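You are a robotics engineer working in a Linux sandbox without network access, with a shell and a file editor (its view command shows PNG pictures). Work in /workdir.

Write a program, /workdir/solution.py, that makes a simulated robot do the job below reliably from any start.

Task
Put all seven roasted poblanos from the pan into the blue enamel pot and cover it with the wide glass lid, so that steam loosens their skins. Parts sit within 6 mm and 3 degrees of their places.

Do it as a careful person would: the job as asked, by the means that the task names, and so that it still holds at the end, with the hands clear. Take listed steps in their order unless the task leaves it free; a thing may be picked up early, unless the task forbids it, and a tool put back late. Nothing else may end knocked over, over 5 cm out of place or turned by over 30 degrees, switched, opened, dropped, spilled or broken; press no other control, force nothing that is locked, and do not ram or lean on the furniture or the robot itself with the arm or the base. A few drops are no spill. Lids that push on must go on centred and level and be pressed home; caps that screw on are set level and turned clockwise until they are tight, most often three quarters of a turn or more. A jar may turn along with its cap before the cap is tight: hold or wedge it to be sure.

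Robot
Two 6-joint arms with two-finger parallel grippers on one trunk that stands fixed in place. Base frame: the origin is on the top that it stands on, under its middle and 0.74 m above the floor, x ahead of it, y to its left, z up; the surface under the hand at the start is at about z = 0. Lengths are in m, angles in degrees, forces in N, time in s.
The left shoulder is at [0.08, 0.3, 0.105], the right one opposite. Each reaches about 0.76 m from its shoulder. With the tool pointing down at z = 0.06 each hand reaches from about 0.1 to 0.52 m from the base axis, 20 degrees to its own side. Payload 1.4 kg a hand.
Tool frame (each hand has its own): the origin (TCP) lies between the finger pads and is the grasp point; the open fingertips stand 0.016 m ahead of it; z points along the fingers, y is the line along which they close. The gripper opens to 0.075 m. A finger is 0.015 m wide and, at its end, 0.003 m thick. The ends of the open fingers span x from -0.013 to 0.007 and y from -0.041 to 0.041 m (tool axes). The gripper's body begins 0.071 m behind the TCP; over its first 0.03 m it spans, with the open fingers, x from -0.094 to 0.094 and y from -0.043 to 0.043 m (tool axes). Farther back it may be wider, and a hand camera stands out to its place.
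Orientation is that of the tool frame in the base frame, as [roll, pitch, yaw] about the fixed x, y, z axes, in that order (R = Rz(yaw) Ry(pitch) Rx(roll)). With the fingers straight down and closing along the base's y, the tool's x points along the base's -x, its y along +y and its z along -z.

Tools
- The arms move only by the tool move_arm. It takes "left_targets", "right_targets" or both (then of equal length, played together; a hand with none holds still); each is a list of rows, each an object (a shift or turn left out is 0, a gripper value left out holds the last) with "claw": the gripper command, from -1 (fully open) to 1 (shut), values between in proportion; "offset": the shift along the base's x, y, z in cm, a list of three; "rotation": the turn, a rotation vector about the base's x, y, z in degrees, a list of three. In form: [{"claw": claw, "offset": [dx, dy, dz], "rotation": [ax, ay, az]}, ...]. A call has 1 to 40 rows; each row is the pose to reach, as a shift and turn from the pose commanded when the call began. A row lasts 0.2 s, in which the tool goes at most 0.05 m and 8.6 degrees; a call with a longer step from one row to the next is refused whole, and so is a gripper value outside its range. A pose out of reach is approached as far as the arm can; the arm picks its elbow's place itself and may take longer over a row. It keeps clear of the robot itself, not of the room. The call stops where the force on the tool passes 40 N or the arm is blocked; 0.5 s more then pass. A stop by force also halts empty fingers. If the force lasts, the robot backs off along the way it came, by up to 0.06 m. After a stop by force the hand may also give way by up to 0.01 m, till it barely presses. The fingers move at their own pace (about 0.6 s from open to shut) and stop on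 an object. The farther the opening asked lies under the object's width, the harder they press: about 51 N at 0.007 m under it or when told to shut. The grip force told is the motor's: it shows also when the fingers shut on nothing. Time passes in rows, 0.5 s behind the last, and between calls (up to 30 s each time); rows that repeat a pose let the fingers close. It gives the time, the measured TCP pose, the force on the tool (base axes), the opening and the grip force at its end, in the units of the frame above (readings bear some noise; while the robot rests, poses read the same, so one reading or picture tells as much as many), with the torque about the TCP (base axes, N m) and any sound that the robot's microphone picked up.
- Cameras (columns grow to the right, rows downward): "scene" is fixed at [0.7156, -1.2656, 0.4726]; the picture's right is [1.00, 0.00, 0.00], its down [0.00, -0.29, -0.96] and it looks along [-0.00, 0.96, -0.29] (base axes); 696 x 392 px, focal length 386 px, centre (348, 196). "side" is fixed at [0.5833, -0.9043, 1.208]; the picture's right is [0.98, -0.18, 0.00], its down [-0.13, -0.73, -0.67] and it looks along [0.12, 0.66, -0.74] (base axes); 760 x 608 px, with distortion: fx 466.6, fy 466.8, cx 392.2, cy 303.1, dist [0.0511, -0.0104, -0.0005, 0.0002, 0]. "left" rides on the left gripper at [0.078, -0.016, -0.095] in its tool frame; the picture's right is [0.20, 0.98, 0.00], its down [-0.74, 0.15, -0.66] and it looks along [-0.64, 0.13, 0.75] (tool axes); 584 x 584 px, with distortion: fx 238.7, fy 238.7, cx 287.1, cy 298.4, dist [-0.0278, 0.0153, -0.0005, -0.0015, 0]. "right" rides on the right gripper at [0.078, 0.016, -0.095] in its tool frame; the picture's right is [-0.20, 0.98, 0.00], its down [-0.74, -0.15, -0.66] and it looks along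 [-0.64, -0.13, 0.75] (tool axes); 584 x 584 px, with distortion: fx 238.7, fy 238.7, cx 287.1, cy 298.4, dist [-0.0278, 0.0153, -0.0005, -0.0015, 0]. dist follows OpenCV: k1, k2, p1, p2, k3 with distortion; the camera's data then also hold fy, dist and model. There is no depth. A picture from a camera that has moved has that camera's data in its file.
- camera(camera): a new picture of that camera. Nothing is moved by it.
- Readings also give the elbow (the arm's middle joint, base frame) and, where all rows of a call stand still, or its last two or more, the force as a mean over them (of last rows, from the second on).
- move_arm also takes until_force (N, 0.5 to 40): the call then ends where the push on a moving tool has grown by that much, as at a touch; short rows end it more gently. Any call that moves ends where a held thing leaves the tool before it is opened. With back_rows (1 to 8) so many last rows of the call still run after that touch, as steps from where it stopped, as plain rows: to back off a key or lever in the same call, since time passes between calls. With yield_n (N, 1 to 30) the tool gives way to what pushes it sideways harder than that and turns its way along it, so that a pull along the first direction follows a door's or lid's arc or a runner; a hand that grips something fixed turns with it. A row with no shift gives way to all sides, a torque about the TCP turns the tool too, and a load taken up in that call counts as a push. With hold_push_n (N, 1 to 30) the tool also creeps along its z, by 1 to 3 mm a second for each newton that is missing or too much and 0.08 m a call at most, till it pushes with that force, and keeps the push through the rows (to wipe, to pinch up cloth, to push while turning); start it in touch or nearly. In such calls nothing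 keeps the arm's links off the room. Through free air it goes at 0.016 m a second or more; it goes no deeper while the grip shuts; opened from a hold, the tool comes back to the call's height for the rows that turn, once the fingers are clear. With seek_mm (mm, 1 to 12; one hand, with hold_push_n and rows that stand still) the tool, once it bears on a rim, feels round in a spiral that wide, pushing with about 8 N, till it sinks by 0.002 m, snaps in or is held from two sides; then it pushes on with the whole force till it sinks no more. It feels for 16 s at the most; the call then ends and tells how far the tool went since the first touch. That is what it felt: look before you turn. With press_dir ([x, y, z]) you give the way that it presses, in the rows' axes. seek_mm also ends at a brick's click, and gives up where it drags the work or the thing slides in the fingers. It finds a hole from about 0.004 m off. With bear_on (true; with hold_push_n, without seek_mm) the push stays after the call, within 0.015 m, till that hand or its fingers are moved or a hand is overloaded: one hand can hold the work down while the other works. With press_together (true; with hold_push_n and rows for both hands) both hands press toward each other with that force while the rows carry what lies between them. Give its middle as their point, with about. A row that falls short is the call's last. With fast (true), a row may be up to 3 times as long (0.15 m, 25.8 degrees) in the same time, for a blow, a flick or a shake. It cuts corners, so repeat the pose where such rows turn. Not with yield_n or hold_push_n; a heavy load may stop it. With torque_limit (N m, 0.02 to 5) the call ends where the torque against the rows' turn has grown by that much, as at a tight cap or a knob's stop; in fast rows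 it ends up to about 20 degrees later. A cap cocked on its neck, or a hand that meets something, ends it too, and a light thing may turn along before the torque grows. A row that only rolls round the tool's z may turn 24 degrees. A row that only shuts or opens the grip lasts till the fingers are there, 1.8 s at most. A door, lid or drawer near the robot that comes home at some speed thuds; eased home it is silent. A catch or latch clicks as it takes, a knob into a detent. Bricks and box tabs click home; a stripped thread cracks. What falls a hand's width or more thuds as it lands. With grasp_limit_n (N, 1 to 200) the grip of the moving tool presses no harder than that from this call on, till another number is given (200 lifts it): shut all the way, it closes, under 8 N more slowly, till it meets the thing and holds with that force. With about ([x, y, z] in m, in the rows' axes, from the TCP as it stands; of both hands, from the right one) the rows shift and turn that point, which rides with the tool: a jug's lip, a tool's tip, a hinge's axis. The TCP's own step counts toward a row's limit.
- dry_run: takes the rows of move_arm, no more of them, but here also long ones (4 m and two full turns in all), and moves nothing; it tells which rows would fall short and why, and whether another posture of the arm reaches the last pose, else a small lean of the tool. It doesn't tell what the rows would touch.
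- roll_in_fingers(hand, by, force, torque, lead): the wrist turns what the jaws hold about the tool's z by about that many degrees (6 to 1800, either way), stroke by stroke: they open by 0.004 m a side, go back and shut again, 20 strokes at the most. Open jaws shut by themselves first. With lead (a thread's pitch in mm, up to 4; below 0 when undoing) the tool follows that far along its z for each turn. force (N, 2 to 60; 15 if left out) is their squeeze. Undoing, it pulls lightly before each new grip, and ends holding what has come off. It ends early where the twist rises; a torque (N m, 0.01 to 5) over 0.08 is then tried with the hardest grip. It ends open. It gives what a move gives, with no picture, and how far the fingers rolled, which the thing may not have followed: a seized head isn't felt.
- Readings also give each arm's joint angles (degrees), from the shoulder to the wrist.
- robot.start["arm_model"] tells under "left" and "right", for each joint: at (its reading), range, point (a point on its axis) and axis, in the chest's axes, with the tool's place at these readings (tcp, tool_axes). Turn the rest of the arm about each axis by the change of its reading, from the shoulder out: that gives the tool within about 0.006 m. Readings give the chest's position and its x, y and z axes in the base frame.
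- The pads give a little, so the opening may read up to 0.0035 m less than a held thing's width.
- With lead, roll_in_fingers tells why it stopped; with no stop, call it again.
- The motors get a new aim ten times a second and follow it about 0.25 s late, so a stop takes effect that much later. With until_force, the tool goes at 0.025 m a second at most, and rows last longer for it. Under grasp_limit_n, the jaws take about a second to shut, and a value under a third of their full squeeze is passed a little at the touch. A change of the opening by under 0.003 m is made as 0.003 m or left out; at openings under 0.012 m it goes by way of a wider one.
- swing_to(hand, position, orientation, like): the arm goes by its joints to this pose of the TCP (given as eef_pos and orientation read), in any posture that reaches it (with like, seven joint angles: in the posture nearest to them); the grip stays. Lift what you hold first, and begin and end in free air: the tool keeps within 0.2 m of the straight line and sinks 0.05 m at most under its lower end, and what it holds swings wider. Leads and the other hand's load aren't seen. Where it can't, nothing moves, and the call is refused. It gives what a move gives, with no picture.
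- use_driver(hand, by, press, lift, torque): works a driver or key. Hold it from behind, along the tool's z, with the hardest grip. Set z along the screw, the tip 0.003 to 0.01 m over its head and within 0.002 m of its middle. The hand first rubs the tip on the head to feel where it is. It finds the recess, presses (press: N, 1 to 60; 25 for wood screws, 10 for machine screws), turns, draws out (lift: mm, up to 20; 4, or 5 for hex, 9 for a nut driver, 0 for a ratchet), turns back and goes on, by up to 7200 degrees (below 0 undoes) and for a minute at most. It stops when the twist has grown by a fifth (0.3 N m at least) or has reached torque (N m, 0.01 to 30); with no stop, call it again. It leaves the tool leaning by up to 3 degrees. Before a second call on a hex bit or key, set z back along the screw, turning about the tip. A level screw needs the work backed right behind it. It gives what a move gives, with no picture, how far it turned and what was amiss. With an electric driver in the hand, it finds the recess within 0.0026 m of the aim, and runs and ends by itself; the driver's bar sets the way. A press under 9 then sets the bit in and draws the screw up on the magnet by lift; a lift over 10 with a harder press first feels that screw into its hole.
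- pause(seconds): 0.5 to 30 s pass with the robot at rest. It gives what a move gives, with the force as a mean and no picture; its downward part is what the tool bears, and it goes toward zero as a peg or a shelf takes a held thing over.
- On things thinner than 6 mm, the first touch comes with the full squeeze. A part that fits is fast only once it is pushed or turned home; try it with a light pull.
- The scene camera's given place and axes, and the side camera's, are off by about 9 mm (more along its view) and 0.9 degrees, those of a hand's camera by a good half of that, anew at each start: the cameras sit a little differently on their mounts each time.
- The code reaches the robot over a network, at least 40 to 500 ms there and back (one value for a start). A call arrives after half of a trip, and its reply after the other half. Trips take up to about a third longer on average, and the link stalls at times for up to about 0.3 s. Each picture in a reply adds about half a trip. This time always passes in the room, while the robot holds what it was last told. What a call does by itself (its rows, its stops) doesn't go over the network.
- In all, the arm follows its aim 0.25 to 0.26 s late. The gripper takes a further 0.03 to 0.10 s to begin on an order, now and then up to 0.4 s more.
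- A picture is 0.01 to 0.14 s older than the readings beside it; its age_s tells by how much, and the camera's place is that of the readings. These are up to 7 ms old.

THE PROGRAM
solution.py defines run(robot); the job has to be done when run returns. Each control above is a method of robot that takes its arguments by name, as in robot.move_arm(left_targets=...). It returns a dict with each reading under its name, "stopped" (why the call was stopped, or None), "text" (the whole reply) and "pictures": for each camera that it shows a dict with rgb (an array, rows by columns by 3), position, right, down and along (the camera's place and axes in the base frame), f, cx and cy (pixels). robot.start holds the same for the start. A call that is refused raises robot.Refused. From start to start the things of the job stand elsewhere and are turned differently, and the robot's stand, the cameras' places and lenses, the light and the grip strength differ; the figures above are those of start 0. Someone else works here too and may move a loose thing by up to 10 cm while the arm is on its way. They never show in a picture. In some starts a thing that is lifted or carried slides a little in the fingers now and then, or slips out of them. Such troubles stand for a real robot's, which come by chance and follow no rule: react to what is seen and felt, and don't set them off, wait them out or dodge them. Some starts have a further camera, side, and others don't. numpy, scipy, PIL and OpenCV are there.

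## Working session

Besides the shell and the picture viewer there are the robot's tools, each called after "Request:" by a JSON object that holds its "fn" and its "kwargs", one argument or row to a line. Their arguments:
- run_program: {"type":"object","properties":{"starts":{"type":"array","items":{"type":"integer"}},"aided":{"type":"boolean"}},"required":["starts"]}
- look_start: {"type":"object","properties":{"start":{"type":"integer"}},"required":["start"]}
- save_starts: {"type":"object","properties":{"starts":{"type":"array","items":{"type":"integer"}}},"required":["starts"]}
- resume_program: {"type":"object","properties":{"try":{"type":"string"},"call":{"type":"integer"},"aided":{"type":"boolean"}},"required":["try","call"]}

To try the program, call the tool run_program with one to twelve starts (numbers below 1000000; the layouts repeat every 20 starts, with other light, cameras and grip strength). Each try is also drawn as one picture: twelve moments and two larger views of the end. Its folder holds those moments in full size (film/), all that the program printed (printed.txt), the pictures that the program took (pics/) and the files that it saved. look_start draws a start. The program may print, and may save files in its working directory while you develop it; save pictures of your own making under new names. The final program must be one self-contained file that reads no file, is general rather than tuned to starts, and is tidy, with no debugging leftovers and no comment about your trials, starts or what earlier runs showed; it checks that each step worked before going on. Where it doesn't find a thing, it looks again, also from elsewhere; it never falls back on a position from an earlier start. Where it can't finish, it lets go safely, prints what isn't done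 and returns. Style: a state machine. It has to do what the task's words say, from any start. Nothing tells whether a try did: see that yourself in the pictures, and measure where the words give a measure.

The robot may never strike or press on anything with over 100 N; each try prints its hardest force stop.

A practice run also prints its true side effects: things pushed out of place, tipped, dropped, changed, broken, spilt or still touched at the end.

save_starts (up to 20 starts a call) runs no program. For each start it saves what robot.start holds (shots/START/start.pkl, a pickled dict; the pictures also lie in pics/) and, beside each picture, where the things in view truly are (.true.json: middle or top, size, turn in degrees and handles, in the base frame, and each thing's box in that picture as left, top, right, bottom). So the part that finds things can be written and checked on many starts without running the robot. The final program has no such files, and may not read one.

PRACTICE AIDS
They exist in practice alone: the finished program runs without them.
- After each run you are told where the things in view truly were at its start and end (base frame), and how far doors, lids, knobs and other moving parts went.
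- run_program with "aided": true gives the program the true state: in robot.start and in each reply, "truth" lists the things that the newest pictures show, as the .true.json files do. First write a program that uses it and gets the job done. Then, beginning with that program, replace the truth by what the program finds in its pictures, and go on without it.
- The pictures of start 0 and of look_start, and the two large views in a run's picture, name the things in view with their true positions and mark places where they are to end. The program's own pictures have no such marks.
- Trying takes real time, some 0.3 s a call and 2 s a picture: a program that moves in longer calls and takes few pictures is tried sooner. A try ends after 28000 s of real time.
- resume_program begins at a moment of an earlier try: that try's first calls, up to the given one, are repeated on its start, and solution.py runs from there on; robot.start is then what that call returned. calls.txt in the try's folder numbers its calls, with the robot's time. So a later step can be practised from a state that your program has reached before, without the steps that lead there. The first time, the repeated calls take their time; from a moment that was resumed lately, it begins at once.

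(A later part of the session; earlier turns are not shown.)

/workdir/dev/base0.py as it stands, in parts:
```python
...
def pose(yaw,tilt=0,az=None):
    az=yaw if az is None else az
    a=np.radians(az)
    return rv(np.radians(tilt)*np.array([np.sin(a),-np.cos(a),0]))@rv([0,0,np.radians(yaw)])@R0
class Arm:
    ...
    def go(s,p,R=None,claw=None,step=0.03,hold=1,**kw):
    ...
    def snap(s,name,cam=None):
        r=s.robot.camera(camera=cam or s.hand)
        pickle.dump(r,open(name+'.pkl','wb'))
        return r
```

```bash
cd /workdir; ls -R runs/002_start5 | head -60; cat runs/002_start5/calls.txt; python3 - <<'E'
import pickle,numpy as np,cv2,glob
ims=[]
for n in 'abcdefg':
    f=glob.glob(f'runs/002_start5/**/{n}.pkl',recursive=True)[0]
    r=pickle.load(open(f,'rb'))
    p=list(r['pictures'].values())[0]
    ims.append(p['rgb'][...,::-1])
    if n=='a': print(r['taken'],r['truth'][:2] if isinstance(r['truth'],list) else r['truth'])
ims.append(ims[0]*0)
cv2.imwrite('dev/v.png',np.vstack([np.hstack(ims[:3]),np.hstack(ims[3:6])]))
cv2.imwrite('dev/v2.png',ims[6])
E
```

```text
runs/002_start5:
a.pkl
b.pkl
c.pkl
calls.txt
d.pkl
e.pkl
f.pkl
film
film.png
g.pkl
pics
printed.txt
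solution.py

runs/002_start5/film:
00_0s.png
01_0s.png
02_8s.png
03_8s.png
04_8s.png
05_13s.png
06_13s.png
07_18s.png
08_18s.png
09_18s.png
10_18s.png
11_18s.png

runs/002_start5/pics:
000_left.json
000_left.png
000_right.json
000_right.png
000_scene.json
000_scene.png
000_side.json
000_side.png
002_right.json
002_right.png
004_left.json
004_left.png
007_right.json
007_right.png
009_right.json
009_right.png
012_left.json
012_left.png
014_left.json
014_left.png
016_right.json
016_right.png
1 1.9 s move_arm
2 2.1 s camera
3 4.4 s move_arm
4 4.6 s camera
5 7.8 s move_arm
6 8.1 s camera
7 10.7 s move_arm
8 10.9 s camera
9 13.0 s move_arm
10 13.2 s camera
11 14.9 s move_arm
12 15.1 s camera
13 18.0 s move_arm
14 18.2 s camera
 [{'name': 'blue enamel pot', 'centre': [0.35, 0.08, 0.055], 'size': [0.353, 0.284, 0.11], 'yaw': 165.0, 'tilt': 0, 'foot_top_z': [0.0, 0.11]}, {'name': 'roasted poblano', 'centre': [0.488, -0.191, 0.021], 'size': [0.033, 0.053, 0.111], 'yaw': -155.0, 'tilt': 90, 'foot_top_z': [0.004, 0.037]}]
```

View /workdir/dev/v.png

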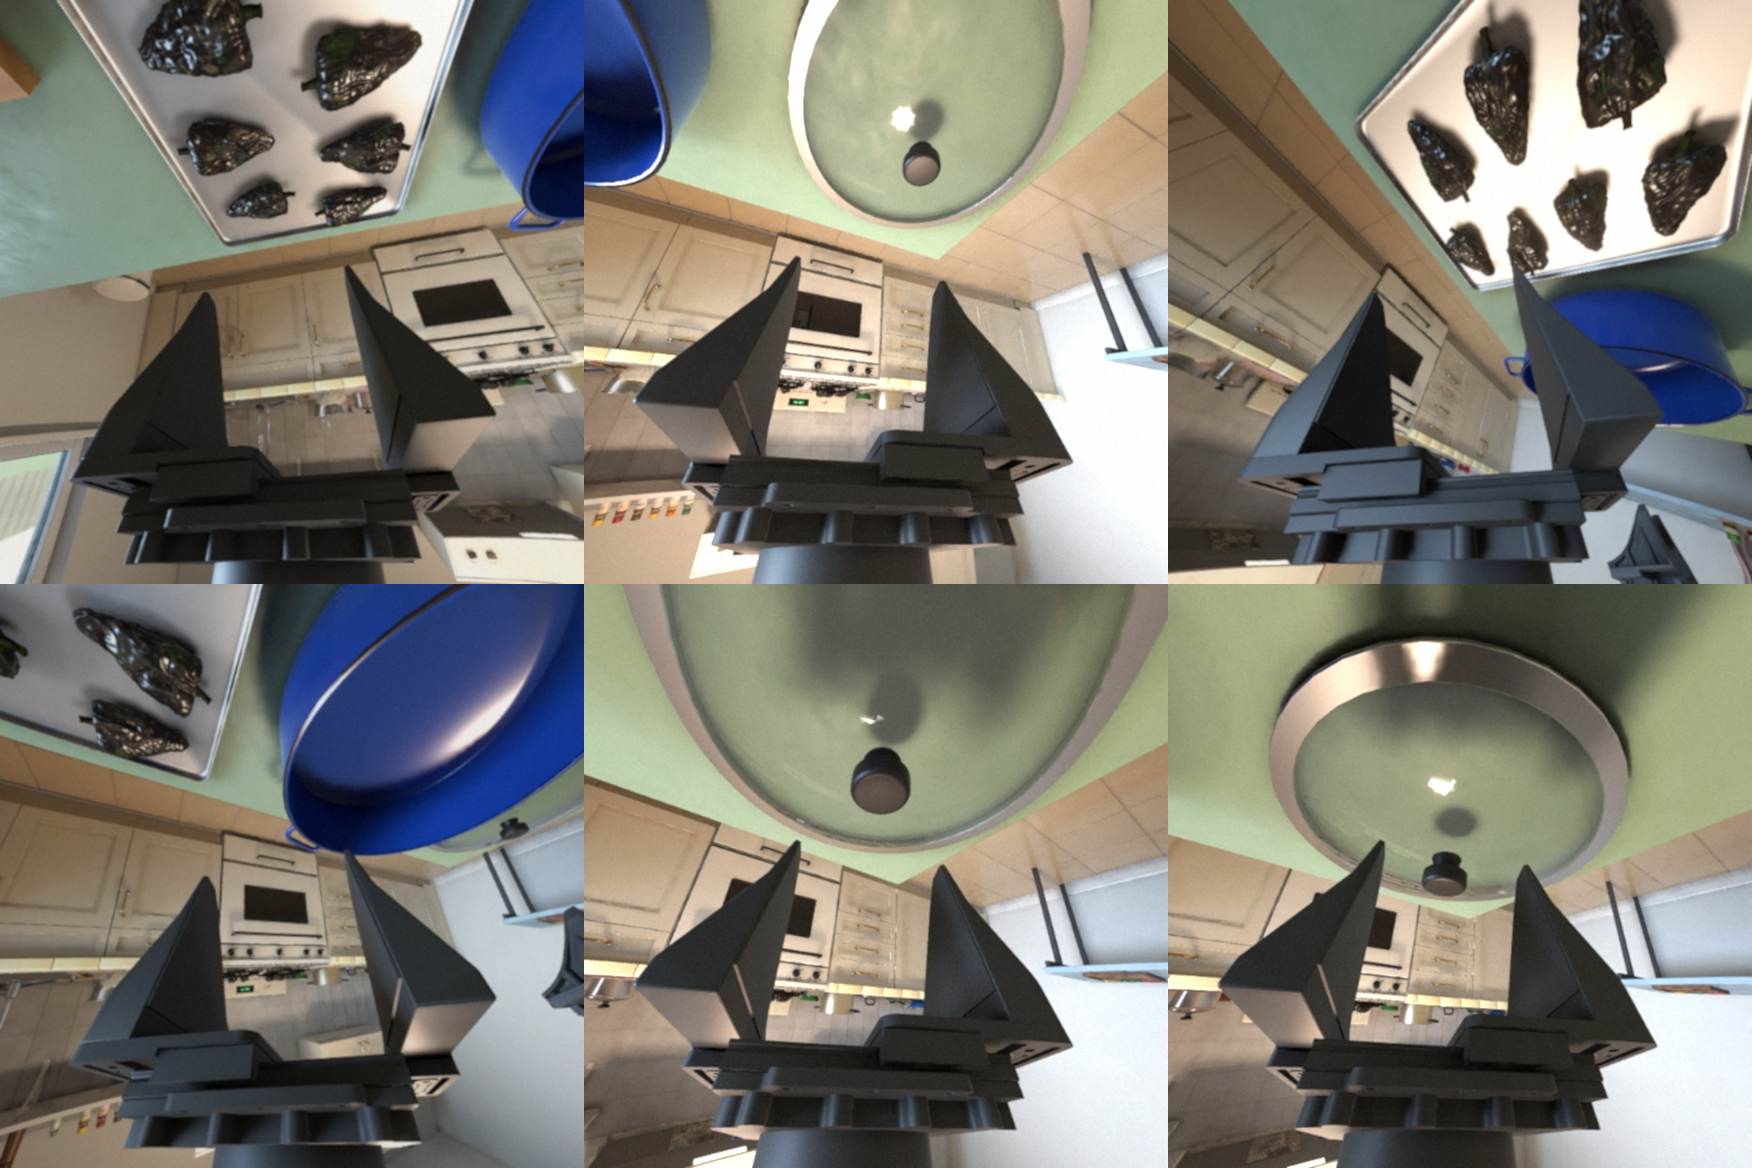

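```bash
cd /workdir; cat > dev/cam0.py <<'E'
import numpy as np, cv2, pickle, glob
from scipy.spatial.transform import Rotation as Rot
class View:
    def __init__(s,p):
        s.rgb=p['rgb']; s.c=np.array(p['position'],float)
        s.R=Rot.from_matrix(np.array([p['right'],p['down'],p['along']]).T).as_matrix()
        s.f=np.array([p['f'],p.get('fy',p['f'])]); s.pp=np.array([p['cx'],p['cy']]); s.d=np.array(p.get('dist',np.zeros(5)),float)
    def project(s,P):
        q=(np.asarray(P)-s.c)@s.R
        z=np.maximum(q[...,2],1e-6); x=q[...,0]/z; y=q[...,1]/z
        r2=x*x+y*y; k1,k2,p1,p2,k3=s.d
        g=1+r2*(k1+r2*(k2+r2*k3))
        uv=np.stack([x*g+2*p1*x*y+p2*(r2+2*x*x),y*g+p1*(r2+2*y*y)+2*p2*x*y],-1)*s.f+s.pp
        uv[(q[...,2]<1e-3)|(r2>4)]=-1e4
        return uv
    def rays(s,uv):
        K=np.array([[s.f[0],0,s.pp[0]],[0,s.f[1],s.pp[1]],[0,0,1]])
        n=cv2.undistortPoints(np.asarray(uv,float).reshape(-1,1,2),K,s.d).reshape(-1,2)
        return np.c_[n,np.ones(len(n))]@s.R.T
    def hit(s,uv,z):
        r=s.rays(uv); return s.c+r*((z-s.c[2])/r[:,2:3])
def circ(c,r,z,n=120):
    a=np.linspace(0,2*np.pi,n); return np.c_[c[0]+r*np.cos(a),c[1]+r*np.sin(a),np.full(n,z)]
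def draw(im,v,P,col,s=1):
    for u in v.project(P):
        if abs(u).max()<3000: cv2.circle(im,(int(round((u[0]+.5)*s-.5)),int(round((u[1]+.5)*s-.5))),1,col,-1)
def overlay(v,truth,s=1):
    im=cv2.resize(v.rgb[...,::-1],None,fx=s,fy=s)
    for t in truth:
        c=t['centre']
        if 'pot' in t['name']: draw(im,v,circ(c,0.142,0.11),(0,255,255),s)
        if 'lid' in t['name']: draw(im,v,circ(c,0.145,c[2]-0.03),(0,0,255),s); draw(im,v,circ(c,0.018,c[2]+0.03,30),(0,0,255),s)
        if 'poblano' in t['name']: draw(im,v,circ(c,0.003,c[2],10),(0,0,255),s)
        if 'roasting' in t['name']:
            a=np.radians(t['yaw']); ex=np.array([np.cos(a),np.sin(a),0])*.15; ey=np.array([-np.sin(a),np.cos(a),0])*.165
            k=np.linspace(-1,1,40)[:,None]; c=np.array([c[0],c[1],0.014])
            draw(im,v,np.vstack([c+ex+k*ey,c-ex+k*ey,c+ey+k*ex,c-ey+k*ex]),(255,0,255),s)
    return im
E
python3 - <<'E'
import sys; sys.path.insert(0,'dev')
from cam0 import *
ims=[]
for n in 'abcdfg':
    r=pickle.load(open(f'runs/002_start5/{n}.pkl','rb'))
    v=View(list(r['pictures'].values())[0])
    ims.append(overlay(v,r['truth'])[:400])
cv2.imwrite('dev/v.png',np.vstack([np.hstack(ims[:3]),np.hstack(ims[3:6])]))
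E
```

```text
(no output)
```

View /workdir/dev/v.png

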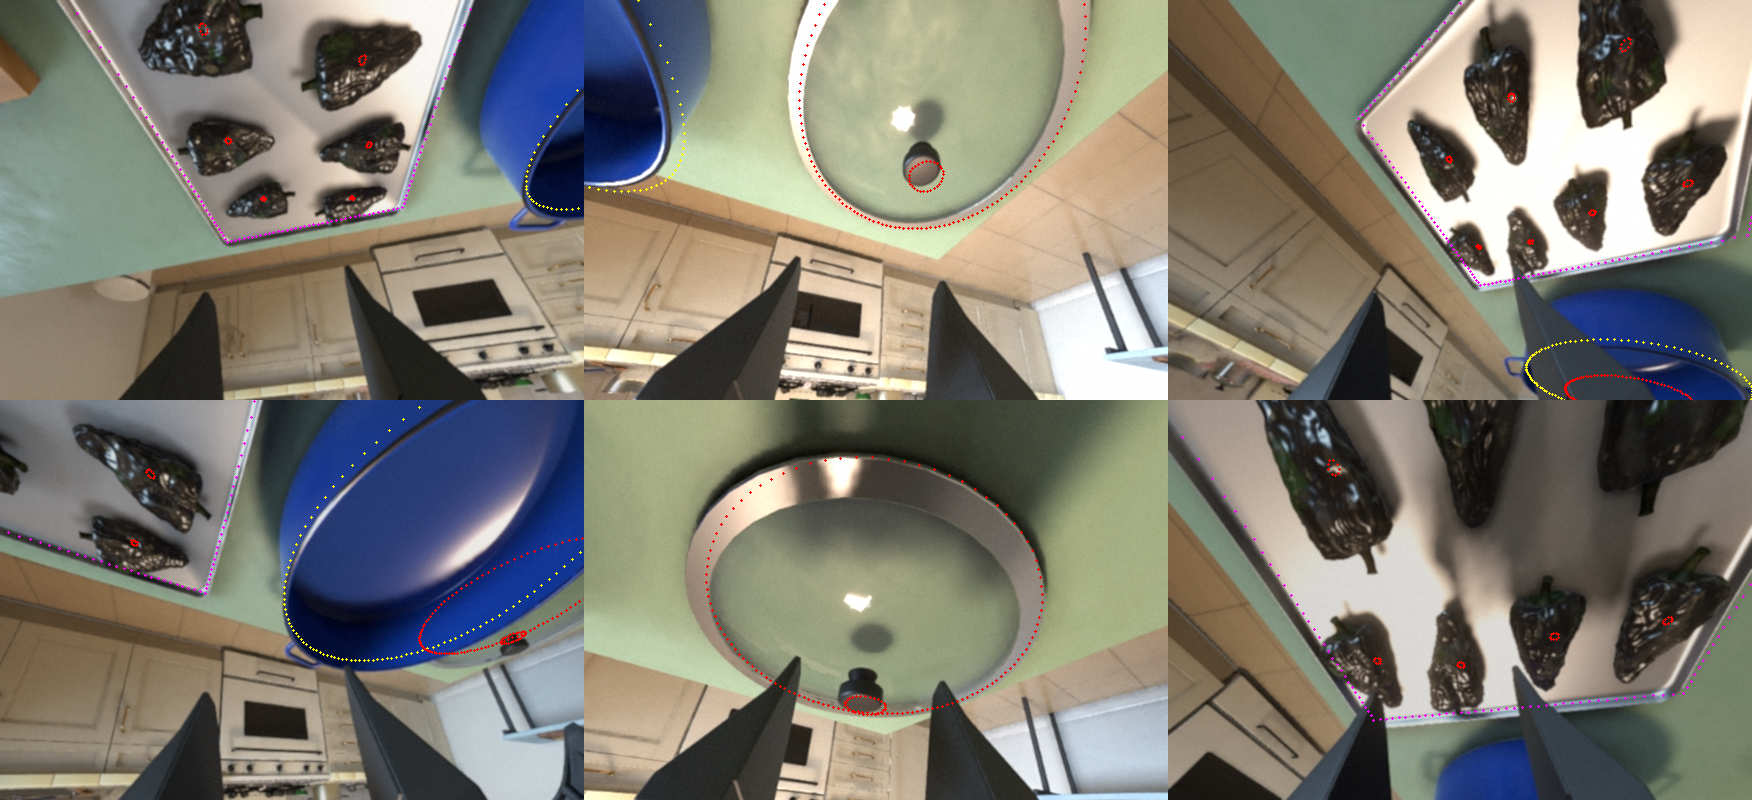

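```bash
cd /workdir; cat dev/base0.py > solution.py; cat >> solution.py <<'E'
def T(r,name): return [t for t in r['truth'] if name in t['name']]
def run(robot):
    R=Arm(robot,'right'); L=Arm(robot,'left')
    lid=np.array(T(robot.start,'lid')[0]['centre']); pot=np.array(T(robot.start,'pot')[0]['centre'])
    L.go([lid[0]-0.03,lid[1]-0.01,0.10],pose(22,30)); L.snap('a')
    L.go([lid[0]-0.03,lid[1]-0.01,0.10],pose(22,30),claw=1,hold=4); L.snap('a1')
    L.go([lid[0],lid[1],0.10],pose(22,22),claw=-1,hold=4)
    L.go([lid[0],lid[1],0.054],step=0.015); L.snap('b')
    L.go(L.cp,claw=1,hold=5); L.snap('c')
    L.go(L.cp+[0,0,0.03],step=0.01); L.snap('d')
    L.go(L.cp+[0,0,0.12],step=0.015); L.snap('e')
    R.go([0.30,-0.2,0.2],pose(80,20,40))
    R.go([0.33,-0.05,0.2],pose(80,30,70)); R.snap('f')
    L.go([pot[0],pot[1]+0.2,0.205],step=0.015); R.snap('g')
    R.go([0.33,-0.16,0.2],pose(80,30,70))
    L.go([pot[0],pot[1],0.205],pose(-20,22),step=0.015); L.snap('h'); R.snap('i')
    R.go([0.33,-0.16,0.11],pose(85,20,70)); R.snap('j')
    for k in range(5):
        L.go(L.cp-[0,0,0.01],step=0.005,hold=3)
    L.snap('k'); R.snap('l')
    L.go(L.cp,claw=-1,hold=5); L.snap('m'); R.snap('n')
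    L.go(L.cp+[0,0,0.05]); r=L.snap('o'); R.snap('p')
    print(T(r,'lid'),T(r,'pot'))
    pep=T(robot.start,'poblano')
    c=np.array([0.287,-0.318,0.021])
    R.go([0.33,-0.25,0.14],pose(85,5,70))
    R.go(c+[0,0,0.06],pose(80)); R.snap('q')
    R.go(c+[0,0,0.003],step=0.01); R.snap('r')
    R.go(R.cp,claw=1,hold=8,grasp_limit_n=5); R.snap('s')
    R.go(c+[0,0,0.06],step=0.01); R.snap('t')
    R.go(R.cp,claw=1,hold=8,grasp_limit_n=15); R.snap('u')
    R.go(R.cp,claw=1,hold=8,grasp_limit_n=200); R.snap('v')
    R.go(c+[0,0,0.003],step=0.01)
    R.go(R.cp,claw=-1,hold=4)
    R.go(c+[0,0,0.06],step=0.02); r=R.snap('w'); print(T(r,'poblano'))
E
```

```text
(no output)
```

Request:
{"fn": "run_program", "kwargs": {
  "starts": [5],
  "aided": true
}}

```text
start 5: the program ran to its end; ended at 76 s after 54 calls; force stops 0; side effects: poblano broken; picture: runs/003_start5/film.png
truly, at the start (base frame, m): blue enamel pot middle [0.35, 0.08, 0.055], turned 165.0 degrees; roasted poblano middle [0.488, -0.191, 0.021], turned -155.0 degrees; roasted poblano middle [0.412, -0.175, 0.021], turned 13.0 degrees; roasted poblano middle [0.332, -0.191, 0.021], turned -158.0 degrees; roasted poblano middle [0.252, -0.191, 0.021], turned -168.0 degrees; roasted poblano middle [0.456, -0.317, 0.021], turned 28.0 degrees; roasted poblano middle [0.37, -0.333, 0.021], turned -169.0 degrees; roasted poblano middle [0.287, -0.318, 0.021], turned 23.0 degrees; wide glass lid middle [0.374, 0.427, 0.03], turned 89.0 degrees; roasting pan middle [0.371, -0.255, 0.007], turned 90.0 degrees; mill spindle middle [0.255, -0.498, 0.098], turned 90.0 degrees; spindle block middle [0.255, -0.52, 0.019], turned 90.0 degrees; clay dish middle [0.11, -0.505, 0.019],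 turned 90.0 degrees; nylon bush middle [0.195, -0.602, 0.012], turned 90.0 degrees; feed worm middle [0.205, -0.665, 0.017], turned 90.0 degrees; corn husk tamale middle [0.301, 0.152, -0.284], turned 90.0 degrees
truly, at the end (base frame, m): blue enamel pot middle [0.35, 0.08, 0.055], turned 165.0 degrees; roasted poblano middle [0.488, -0.191, 0.021], turned -151.0 degrees; roasted poblano middle [0.412, -0.176, 0.021], turned 18.0 degrees; roasted poblano middle [0.332, -0.191, 0.021], turned -154.0 degrees; roasted poblano middle [0.252, -0.191, 0.021], turned -164.0 degrees; roasted poblano middle [0.456, -0.317, 0.021], turned 33.0 degrees; roasted poblano middle [0.37, -0.333, 0.021], turned -165.0 degrees; roasted poblano middle [0.308, -0.318, 0.019], turned -114.0 degrees; wide glass lid middle [0.344, 0.084, 0.137], turned 47.0 degrees; roasting pan middle [0.371, -0.255, 0.007], turned 90.0 degrees; mill spindle middle [0.255, -0.498, 0.098], turned 90.0 degrees; spindle block middle [0.255, -0.52, 0.019], turned 90.0 degrees; clay dish middle [0.11, -0.505, 0.019], turned 90.0 degrees; nylon bush middle [0.195, -0.602, 0.012], turned 90.0 degrees; feed worm middle [0.205, -0.665, 0.017], turned 90.0 degrees; bearing bridge middle [0.0, -0.59, 0.007], turned 90.0 degrees
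_z': [0.0, 0.11]}]
right cmd [ 0.33 -0.25  0.14] err mm [-1.9  0.9  0. ] rot err [ 0.7 -0.2 -0.2] F [-5.4, -0.1, -2.7] w 0.075 0.1 stop None [] t 50.6
right cmd [ 0.287 -0.318  0.081] err mm [-1.3  3.5  0.6] rot err [ 0.7  0.7 -0.3] F [2.9, 1.1, 1.0] w 0.075 0.0 stop None [] t 52.5
right cmd [ 0.287 -0.318  0.024] err mm [1.9 3.  5.1] rot err [ 0.7 -0.4 -0.1] F [-0.3, 0.4, 1.6] w 0.075 0.0 stop None [] t 55.0
right cmd [ 0.287 -0.318  0.024] err mm [2.  2.  3.3] rot err [ 0.5 -0.5 -0.2] F [0.2, 2.1, 2.7] w 0.0491 4.8 stop None [] t 59.5
right cmd [ 0.287 -0.318  0.081] err mm [-4.4  1.3 -9.9] rot err [ 0.4  1.  -0.2] F [-1.0, 1.0, 0.0] w 0.0235 0.1 stop stopped in row 6 (right hand): the held thing left the tool; the commanded pose is now the measured one [] t 62.6
right cmd [ 0.287 -0.318  0.081] err mm [ -4.3   1.4 -10. ] rot err [ 0.4  1.  -0.1] F [-0.5, 0.3, 0.6] w 0.0 7.3 stop None [] t 65.5
right cmd [ 0.287 -0.318  0.081] err mm [ -4.3   1.4 -10. ] rot err [ 0.4  1.  -0.1] F [-0.1, -0.3, 0.4] w 0.0 7.1 stop None [] t 68.4
right cmd [ 0.287 -0.318  0.024] err mm [-6.8  1.3 18.3] rot err [ 0.2  0.9 -0.3] F [-1.8, 3.9, 25.4] w 0.0 7.0 stop None [] t 70.9
right cmd [ 0.287 -0.318  0.024] err mm [-8.   0.9 23.2] rot err [-0.3  0.8 -0.3] F [-0.8, 0.1, 0.9] w 0.075 0.1 stop None [] t 74.3
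right cmd [ 0.287 -0.318  0.081] err mm [ -5.3   0.4 -12. ] rot err [-0.4  1.5 -0.3] F [-0.3, 0.4, -2.0] w 0.075 0.1 stop None [] t 75.9
[{'name': 'roasted poblano', 'centre': [0.488, -0.191, 0.021], 'size': [0.033, 0.053, 0.111], 'yaw': -151.0, 'tilt': 90, 'foot_top_z': [0.004, 0.037]}, {'name': 'roasted poblano', 'centre': [0.412, -0.176, 0.021], 'size': [0.033, 0.053, 0.111], 'yaw': 18.0, 'tilt': 90, 'foot_top_z': [0.004, 0.037]}, {'name': 'roasted poblano', 'centre': [0.332, -0.191, 0.021], 'size': [0.033, 0.053, 0.111], 'yaw': -154.0, 'tilt': 90, 'foot_top_z': [0.004, 0.037]}, {'name': 'roasted poblano', 'centre': [0.252, -0.191, 0.021], 'size': [0.033, 0.053, 0.111], 'yaw': -164.0, 'tilt': 90, 'foot_top_z': [0.004, 0.037]}, {'name': 'roasted poblano', 'centre': [0.456, -0.317, 0.021], 'size': [0.033, 0.053, 0.111], 'yaw': 33.0, 'tilt': 90, 'foot_top_z': [0.004, 0.037]}, {'name': 'roasted poblano', 'centre': [0.37, -0.333, 0.021], 'size': [0.033, 0.053, 0.111], 'yaw': -165.0, 'tilt': 90, 'foot_top_z': [0.004, 0.037]}, {'name': 'roasted poblano', 'centre': [0.308, -0.318, 0.019], 'size': [0.033, 0.053, 0.111], 'yaw': -114.0, 'tilt': 90, 'foot_top_z': [0.002, 0.036]}]
```

```bash
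cd /workdir; cut -c1-220 runs/003_start5/printed.txt | head -24; cat > dev/show.py <<'E'
import sys,pickle,cv2,numpy as np
d=sys.argv[1]; ims=[]
for n in sys.argv[2].split(','):
    r=pickle.load(open(f'{d}/{n}.pkl','rb'))
    im=list(r['pictures'].values())[0]['rgb'][...,::-1][:int(sys.argv[3]) if len(sys.argv)>3 else 430].copy()
    cv2.putText(im,n,(5,20),0,0.7,(0,255,255),2); ims.append(im)
while len(ims)%3: ims.append(ims[0]*0)
cv2.imwrite('dev/v.png',np.vstack([np.hstack(ims[i:i+3]) for i in range(0,len(ims),3)]))
E
python3 dev/show.py runs/003_start5 a1,c,e,f,h,j,k,l,n,q,s,t
```

```text
left cmd [0.344 0.417 0.1  ] err mm [-1.1 -1.8 -1.5] rot err [-0.1  1.2  0.5] F [3.7, 1.0, 1.9] w 0.075 0.1 stop None [] t 2.1
left cmd [0.344 0.417 0.1  ] err mm [ 0.2 -1.8 -1.7] rot err [-0.2  0.7  0.3] F [3.5, 0.7, 0.7] w 0.0 35.0 stop None [] t 4.6
left cmd [0.374 0.427 0.1  ] err mm [-1.2 -0.4 -0.2] rot err [ 0.4 -0.4  0.4] F [-3.4, -2.4, -2.2] w 0.075 0.2 stop None [] t 6.8
left cmd [0.374 0.427 0.054] err mm [0.7 0.5 7.5] rot err [ 0.4 -0.5  0.4] F [0.5, -0.5, 1.6] w 0.075 0.1 stop None [] t 8.6
left cmd [0.374 0.427 0.054] err mm [1.6 0.3 7.6] rot err [ 0.2 -0.8  0.3] F [-0.2, -1.9, 3.4] w 0.0387 52.4 stop None [] t 11.1
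left cmd [0.374 0.427 0.084] err mm [-13.1  -6.2 -14.9] rot err [-1.4  3.3  0.2] F [-3.9, -1.9, -7.7] w 0.0387 51.8 stop None [] t 13.0
left cmd [0.374 0.427 0.204] err mm [ -7.3  -5.  -12.9] rot err [-1.2  3.   0.2] F [-5.0, -1.6, -9.9] w 0.0387 52.0 stop None [] t 15.9
right cmd [ 0.3 -0.2  0.2] err mm [ 1.3 -2.1 -0.8] rot err [-0.2  0.3 -1. ] F [2.5, 0.4, 3.2] w 0.075 0.1 stop None [] t 19.6
right cmd [ 0.33 -0.05  0.2 ] err mm [-3.2 -6.9 -2.9] rot err [-1.5  0.1 -0.1] F [-3.5, -2.3, -3.1] w 0.075 0.0 stop None [] t 21.7
left cmd [0.35  0.28  0.205] err mm [ -1.7  -1.6 -13.5] rot err [-0.5  3.7 -1. ] F [5.1, 0.3, -4.0] w 0.0387 52.2 stop None [] t 25.0
right cmd [ 0.33 -0.16  0.2 ] err mm [ 7.9 -2.3 -0.9] rot err [-0.2 -0.8 -0.8] F [3.5, 1.3, 2.6] w 0.075 0.0 stop None [] t 27.1
left cmd [0.35  0.08  0.205] err mm [ -7.9   6.4 -14.7] rot err [1.9 2.8 0.7] F [-5.0, 4.3, -10.7] w 0.0387 51.6 stop None [] t 30.8
right cmd [ 0.33 -0.16  0.11] err mm [-0.8 -1.7  6. ] rot err [ 0.8  0.2 -0.7] F [-0.1, -0.4, 1.5] w 0.075 0.1 stop None [] t 33.3
left cmd [0.35  0.08  0.195] err mm [-6.   5.  -9.4] rot err [1.7 2.6 0.6] F [1.8, -0.3, -2.6] w 0.0387 51.5 stop None [] t 35.6
left cmd [0.35  0.08  0.185] err mm [ -5.1   4.1 -11. ] rot err [1.9 2.8 0.6] F [3.2, -1.9, -2.1] w 0.0387 51.7 stop None [] t 37.5
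left cmd [0.35  0.08  0.175] err mm [-4.2  4.3 -5.3] rot err [1.4 2.3 0.5] F [4.4, -1.8, 2.3] w 0.0387 52.2 stop None [] t 39.4
left cmd [0.35  0.08  0.165] err mm [-4.8  4.2  3.7] rot err [0.7 0.7 0.5] F [2.5, -3.0, 7.0] w 0.0385 51.8 stop None [] t 41.4
left cmd [0.35  0.08  0.155] err mm [-4.7  5.1 13.4] rot err [ 0.2 -0.6  0.6] F [0.5, -1.5, 11.3] w 0.0385 51.7 stop None [] t 43.3
left cmd [0.35  0.08  0.155] err mm [-0.5  1.4  6.2] rot err [-0.3 -1.   0.4] F [-0.1, -0.1, 2.4] w 0.0748 0.1 stop None [] t 46.2
left cmd [0.35  0.08  0.205] err mm [0.1 1.7 2.2] rot err [-0.6 -1.4  0.6] F [-2.4, 2.4, -3.7] w 0.0748 0.0 stop None [] t 48.2
[{'name': 'wide glass lid', 'centre': [0.344, 0.084, 0.137], 'size': [0.29, 0.29, 0.06], 'yaw': 47.0, 'tilt': 3, 'foot_top_z': [0.099, 0.175], 'handles': [[0.344, 0.083, 0.159]]}] [{'name': 'blue enamel pot', 'centre': [
right cmd [ 0.33 -0.25  0.14] err mm [-1.9  0.9  0. ] rot err [ 0.7 -0.2 -0.2] F [-5.4, -0.1, -2.7] w 0.075 0.1 stop None [] t 50.6
right cmd [ 0.287 -0.318  0.081] err mm [-1.3  3.5  0.6] rot err [ 0.7  0.7 -0.3] F [2.9, 1.1, 1.0] w 0.075 0.0 stop None [] t 52.5
right cmd [ 0.287 -0.318  0.024] err mm [1.9 3.  5.1] rot err [ 0.7 -0.4 -0.1] F [-0.3, 0.4, 1.6] w 0.075 0.0 stop None [] t 55.0
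```

View /workdir/dev/v.png

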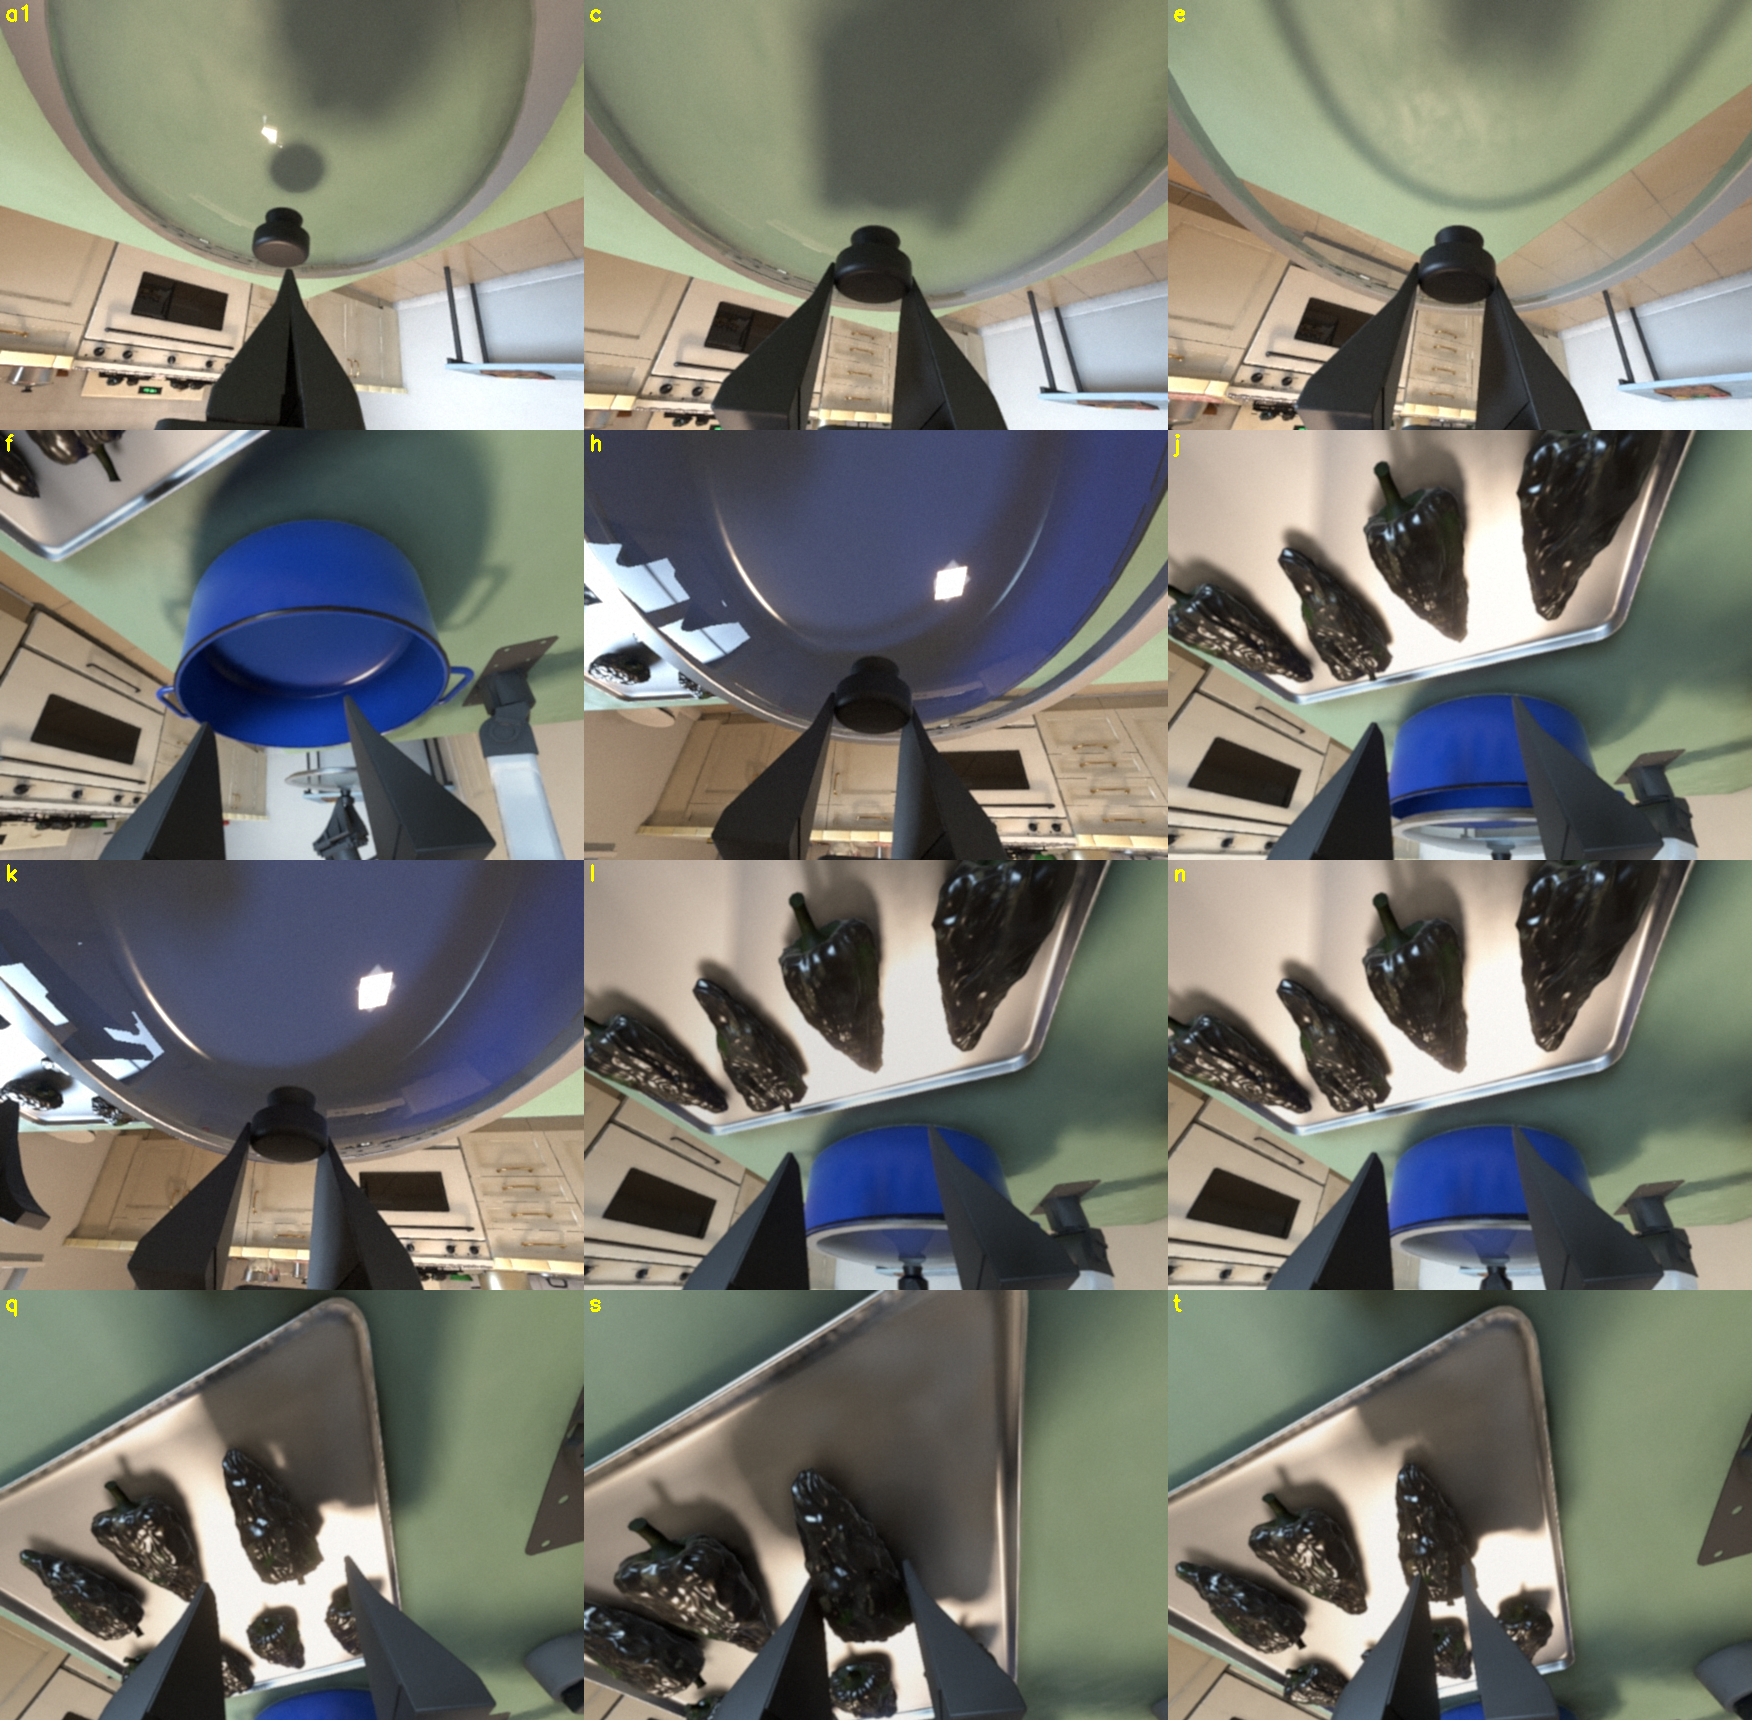

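```bash
cd /workdir; cat dev/base0.py > solution.py; cat >> solution.py <<'E'
def T(r,name): return [t for t in r['truth'] if name in t['name']]
def run(robot):
    R=Arm(robot,'right'); L=Arm(robot,'left')
    L.go([0.33,0.28,0.2],pose(0,20))
    R.go([0.33,-0.28,0.2],pose(0,20))
    L.go([0.40,0.10,0.30],pose(-30,45))
    R.go([0.33,-0.10,0.28],pose(80,45,60)); R.snap('a')
    L.go([0.40,0.10,0.30],pose(30,45,-30)); R.snap('b')
    L.go([0.40,0.10,0.30],pose(-90,45,-30)); R.snap('c')
    L.go([0.33,0.28,0.2],pose(0,20))
    R.go([0.33,-0.28,0.2],pose(80,20,0))
    pep=sorted(T(robot.start,'poblano'),key=lambda t:(t['centre'][1]>-0.25,t['centre'][0]))
    for i,(t,F) in enumerate(zip(pep,[5,8,12,16,22,30,50])):
        c=np.array(t['centre']); yaw=(t['yaw']+90)%180-90+72
        print('--',t,F)
        R.go(c+[0,0,0.07],pose(yaw,3,0),claw=-1); R.snap(f'p{i}')
        R.go(c+[0,0,0.0],step=0.012,hold=2)
        for k in range(4): R.go(R.cp-[0,0,0.006],hold=2)
        R.go(R.cp+[0,0,0.01],hold=2)
        r=R.go(R.cp,claw=1,hold=3,grasp_limit_n=F); print(r['text'][:200] if 'sound' in r['text'] else ''); R.snap(f'q{i}')
        z=R.cp.copy()
        R.go(c+[0,0,0.07],step=0.01); r=R.snap(f'r{i}'); print([ (u['centre'],u['yaw'],u['tilt']) for u in T(r,'poblano') if u['centre'][2]>0.03])
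        R.go(c+[0,0,0.005],step=0.012)
        R.go(R.cp,claw=-1,hold=3)
        R.go(c+[0,0,0.07],step=0.02)
E
```

```text
(no output)
```

Request:
{"fn": "run_program", "kwargs": {
  "starts": [5],
  "aided": true
}}

```text
start 5: the program ran to its end; ended at 187 s after 116 calls; force stops 0; side effects: poblano broken; poblano broken; picture: runs/004_start5/film.png
truly, at the start (base frame, m): blue enamel pot middle [0.35, 0.08, 0.055], turned 165.0 degrees; roasted poblano middle [0.488, -0.191, 0.021], turned -155.0 degrees; roasted poblano middle [0.412, -0.175, 0.021], turned 13.0 degrees; roasted poblano middle [0.332, -0.191, 0.021], turned -158.0 degrees; roasted poblano middle [0.252, -0.191, 0.021], turned -168.0 degrees; roasted poblano middle [0.456, -0.317, 0.021], turned 28.0 degrees; roasted poblano middle [0.37, -0.333, 0.021], turned -169.0 degrees; roasted poblano middle [0.287, -0.318, 0.021], turned 23.0 degrees; wide glass lid middle [0.374, 0.427, 0.03], turned 89.0 degrees; roasting pan middle [0.371, -0.255, 0.007], turned 90.0 degrees; mill spindle middle [0.255, -0.498, 0.098], turned 90.0 degrees; spindle block middle [0.255, -0.52, 0.019], turned 90.0 degrees; clay dish middle [0.11, -0.505, 0.019], turned 90.0 degrees; nylon bush middle [0.195, -0.602, 0.012], turned 90.0 degrees; feed worm middle [0.205, -0.665, 0.017], turned 90.0 degrees; corn husk tamale middle [0.301, 0.152, -0.284], turned 90.0 degrees
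truly, at the end (base frame, m): blue enamel pot middle [0.35, 0.08, 0.055], turned 165.0 degrees; roasted poblano middle [0.487, -0.192, 0.021], turned 0.0 degrees; roasted poblano middle [0.412, -0.176, 0.021], turned 4.0 degrees; roasted poblano middle [0.338, -0.189, 0.021], turned -172.0 degrees; roasted poblano middle [0.257, -0.191, 0.021], turned -163.0 degrees; roasted poblano middle [0.457, -0.316, 0.021], turned 34.0 degrees; roasted poblano middle [0.377, -0.332, 0.021], turned -163.0 degrees; roasted poblano middle [0.291, -0.318, 0.021], turned 32.0 degrees; wide glass lid middle [0.374, 0.427, 0.03], turned 89.0 degrees; roasting pan middle [0.372, -0.256, 0.007], turned 90.0 degrees; mill spindle middle [0.255, -0.498, 0.098], turned 90.0 degrees; spindle block middle [0.255, -0.52, 0.019], turned 90.0 degrees; corn husk tamale middle [0.301, -0.052, -0.284], turned 90.0 degrees
.   2.  13.4] rot err [ 0.4 -0.   0.3] F [-3.4, -0.4, 5.8] w 0.0429 27.2 stop None [] t 155.7

right cmd [ 0.412 -0.175  0.091] err mm [ -2.7   0.8 -13.4] rot err [-0.4  1.7  0.3] F [0.1, 0.9, -2.5] w 0.0416 26.4 stop None [] t 158.8
[([0.409, -0.178, 0.076], -166.0, 89)]
right cmd [ 0.412 -0.175  0.026] err mm [-0.2  2.8  7.3] rot err [ 0.6 -0.6  0.3] F [1.0, -1.0, 1.7] w 0.0416 25.9 stop None [] t 161.2
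right cmd [ 0.412 -0.175  0.026] err mm [0.  2.9 7. ] rot err [ 0.6 -0.6  0.3] F [-0.8, -1.0, 1.8] w 0.0746 0.0 stop None [] t 163.0
right cmd [ 0.412 -0.175  0.091] err mm [ -3.    0.5 -10.2] rot err [-0.4  1.6  0.3] F [-0.2, 0.7, -3.1] w 0.0746 0.0 stop None [] t 164.7
-- {'name': 'roasted poblano', 'centre': [0.488, -0.191, 0.021], 'size': [0.033, 0.053, 0.111], 'yaw': -155.0, 'tilt': 90, 'foot_top_z': [0.004, 0.037]} 50
right cmd [ 0.488 -0.191  0.091] err mm [-0.9  0.8  3.5] rot err [ 0.4 -0.8 -0.8] F [-8.2, -3.0, -1.7] w 0.0746 0.1 stop None [] t 166.2
right cmd [ 0.488 -0.191  0.021] err mm [ 2.6  2.5 11.9] rot err [ 0.4 -1.  -0.5] F [-0.4, -0.1, 3.0] w 0.0746 0.0 stop None [] t 168.9
right cmd [ 0.488 -0.191  0.015] err mm [ 3.   2.9 13.2] rot err [ 0.5 -1.2 -0.5] F [1.2, 0.1, 2.0] w 0.0746 0.0 stop None [] t 170.3
right cmd [ 0.488 -0.191  0.009] err mm [ 2.3  2.6 13.4] rot err [ 0.5 -1.2 -0.5] F [0.7, -0.3, 2.2] w 0.0746 0.1 stop None [] t 171.6
right cmd [ 0.488 -0.191  0.003] err mm [ 2.5  2.4 18.9] rot err [ 0.5 -1.2 -0.5] F [2.2, 1.8, 7.3] w 0.0746 0.0 stop None [] t 173.0
right cmd [ 0.488 -0.191 -0.003] err mm [ 2.4  2.8 24.6] rot err [ 0.5 -1.3 -0.5] F [4.1, 2.5, 12.4] w 0.0746 0.2 stop None [] t 174.3
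right cmd [ 0.488 -0.191  0.007] err mm [ 2.4  2.4 15.1] rot err [ 0.4 -1.3 -0.5] F [0.7, 1.3, 5.9] w 0.0746 0.1 stop None [] t 175.6
right cmd [ 0.488 -0.191  0.007] err mm [-0.6  1.1 14. ] rot err [ 0.  -0.5 -0.3] F [-2.0, 0.0, 4.4] w 0.0293 42.4 stop None [] t 177.4

right cmd [ 0.488 -0.191  0.091] err mm [-3.2  0.4 -8.7] rot err [-0.5  0.9 -0.1] F [-3.5, -0.5, -3.8] w 0.0273 42.5 stop None [] t 180.5
[([0.486, -0.192, 0.081], -162.0, 90)]
right cmd [ 0.488 -0.191  0.026] err mm [-1.3  0.6  2.1] rot err [-0.2 -0.1 -0.1] F [2.0, 0.8, 1.4] w 0.0273 42.2 stop None [] t 183.0
right cmd [ 0.488 -0.191  0.026] err mm [-1.1  0.5  1.9] rot err [-0.2 -0.1 -0.2] F [1.9, 0.6, 0.7] w 0.075 0.0 stop None [] t 184.9
right cmd [ 0.488 -0.191  0.091] err mm [ 0.4  0.5 -4. ] rot err [-0.2  0.  -0.2] F [-3.6, -2.1, -1.0] w 0.075 0.1 stop None [] t 186.8
```

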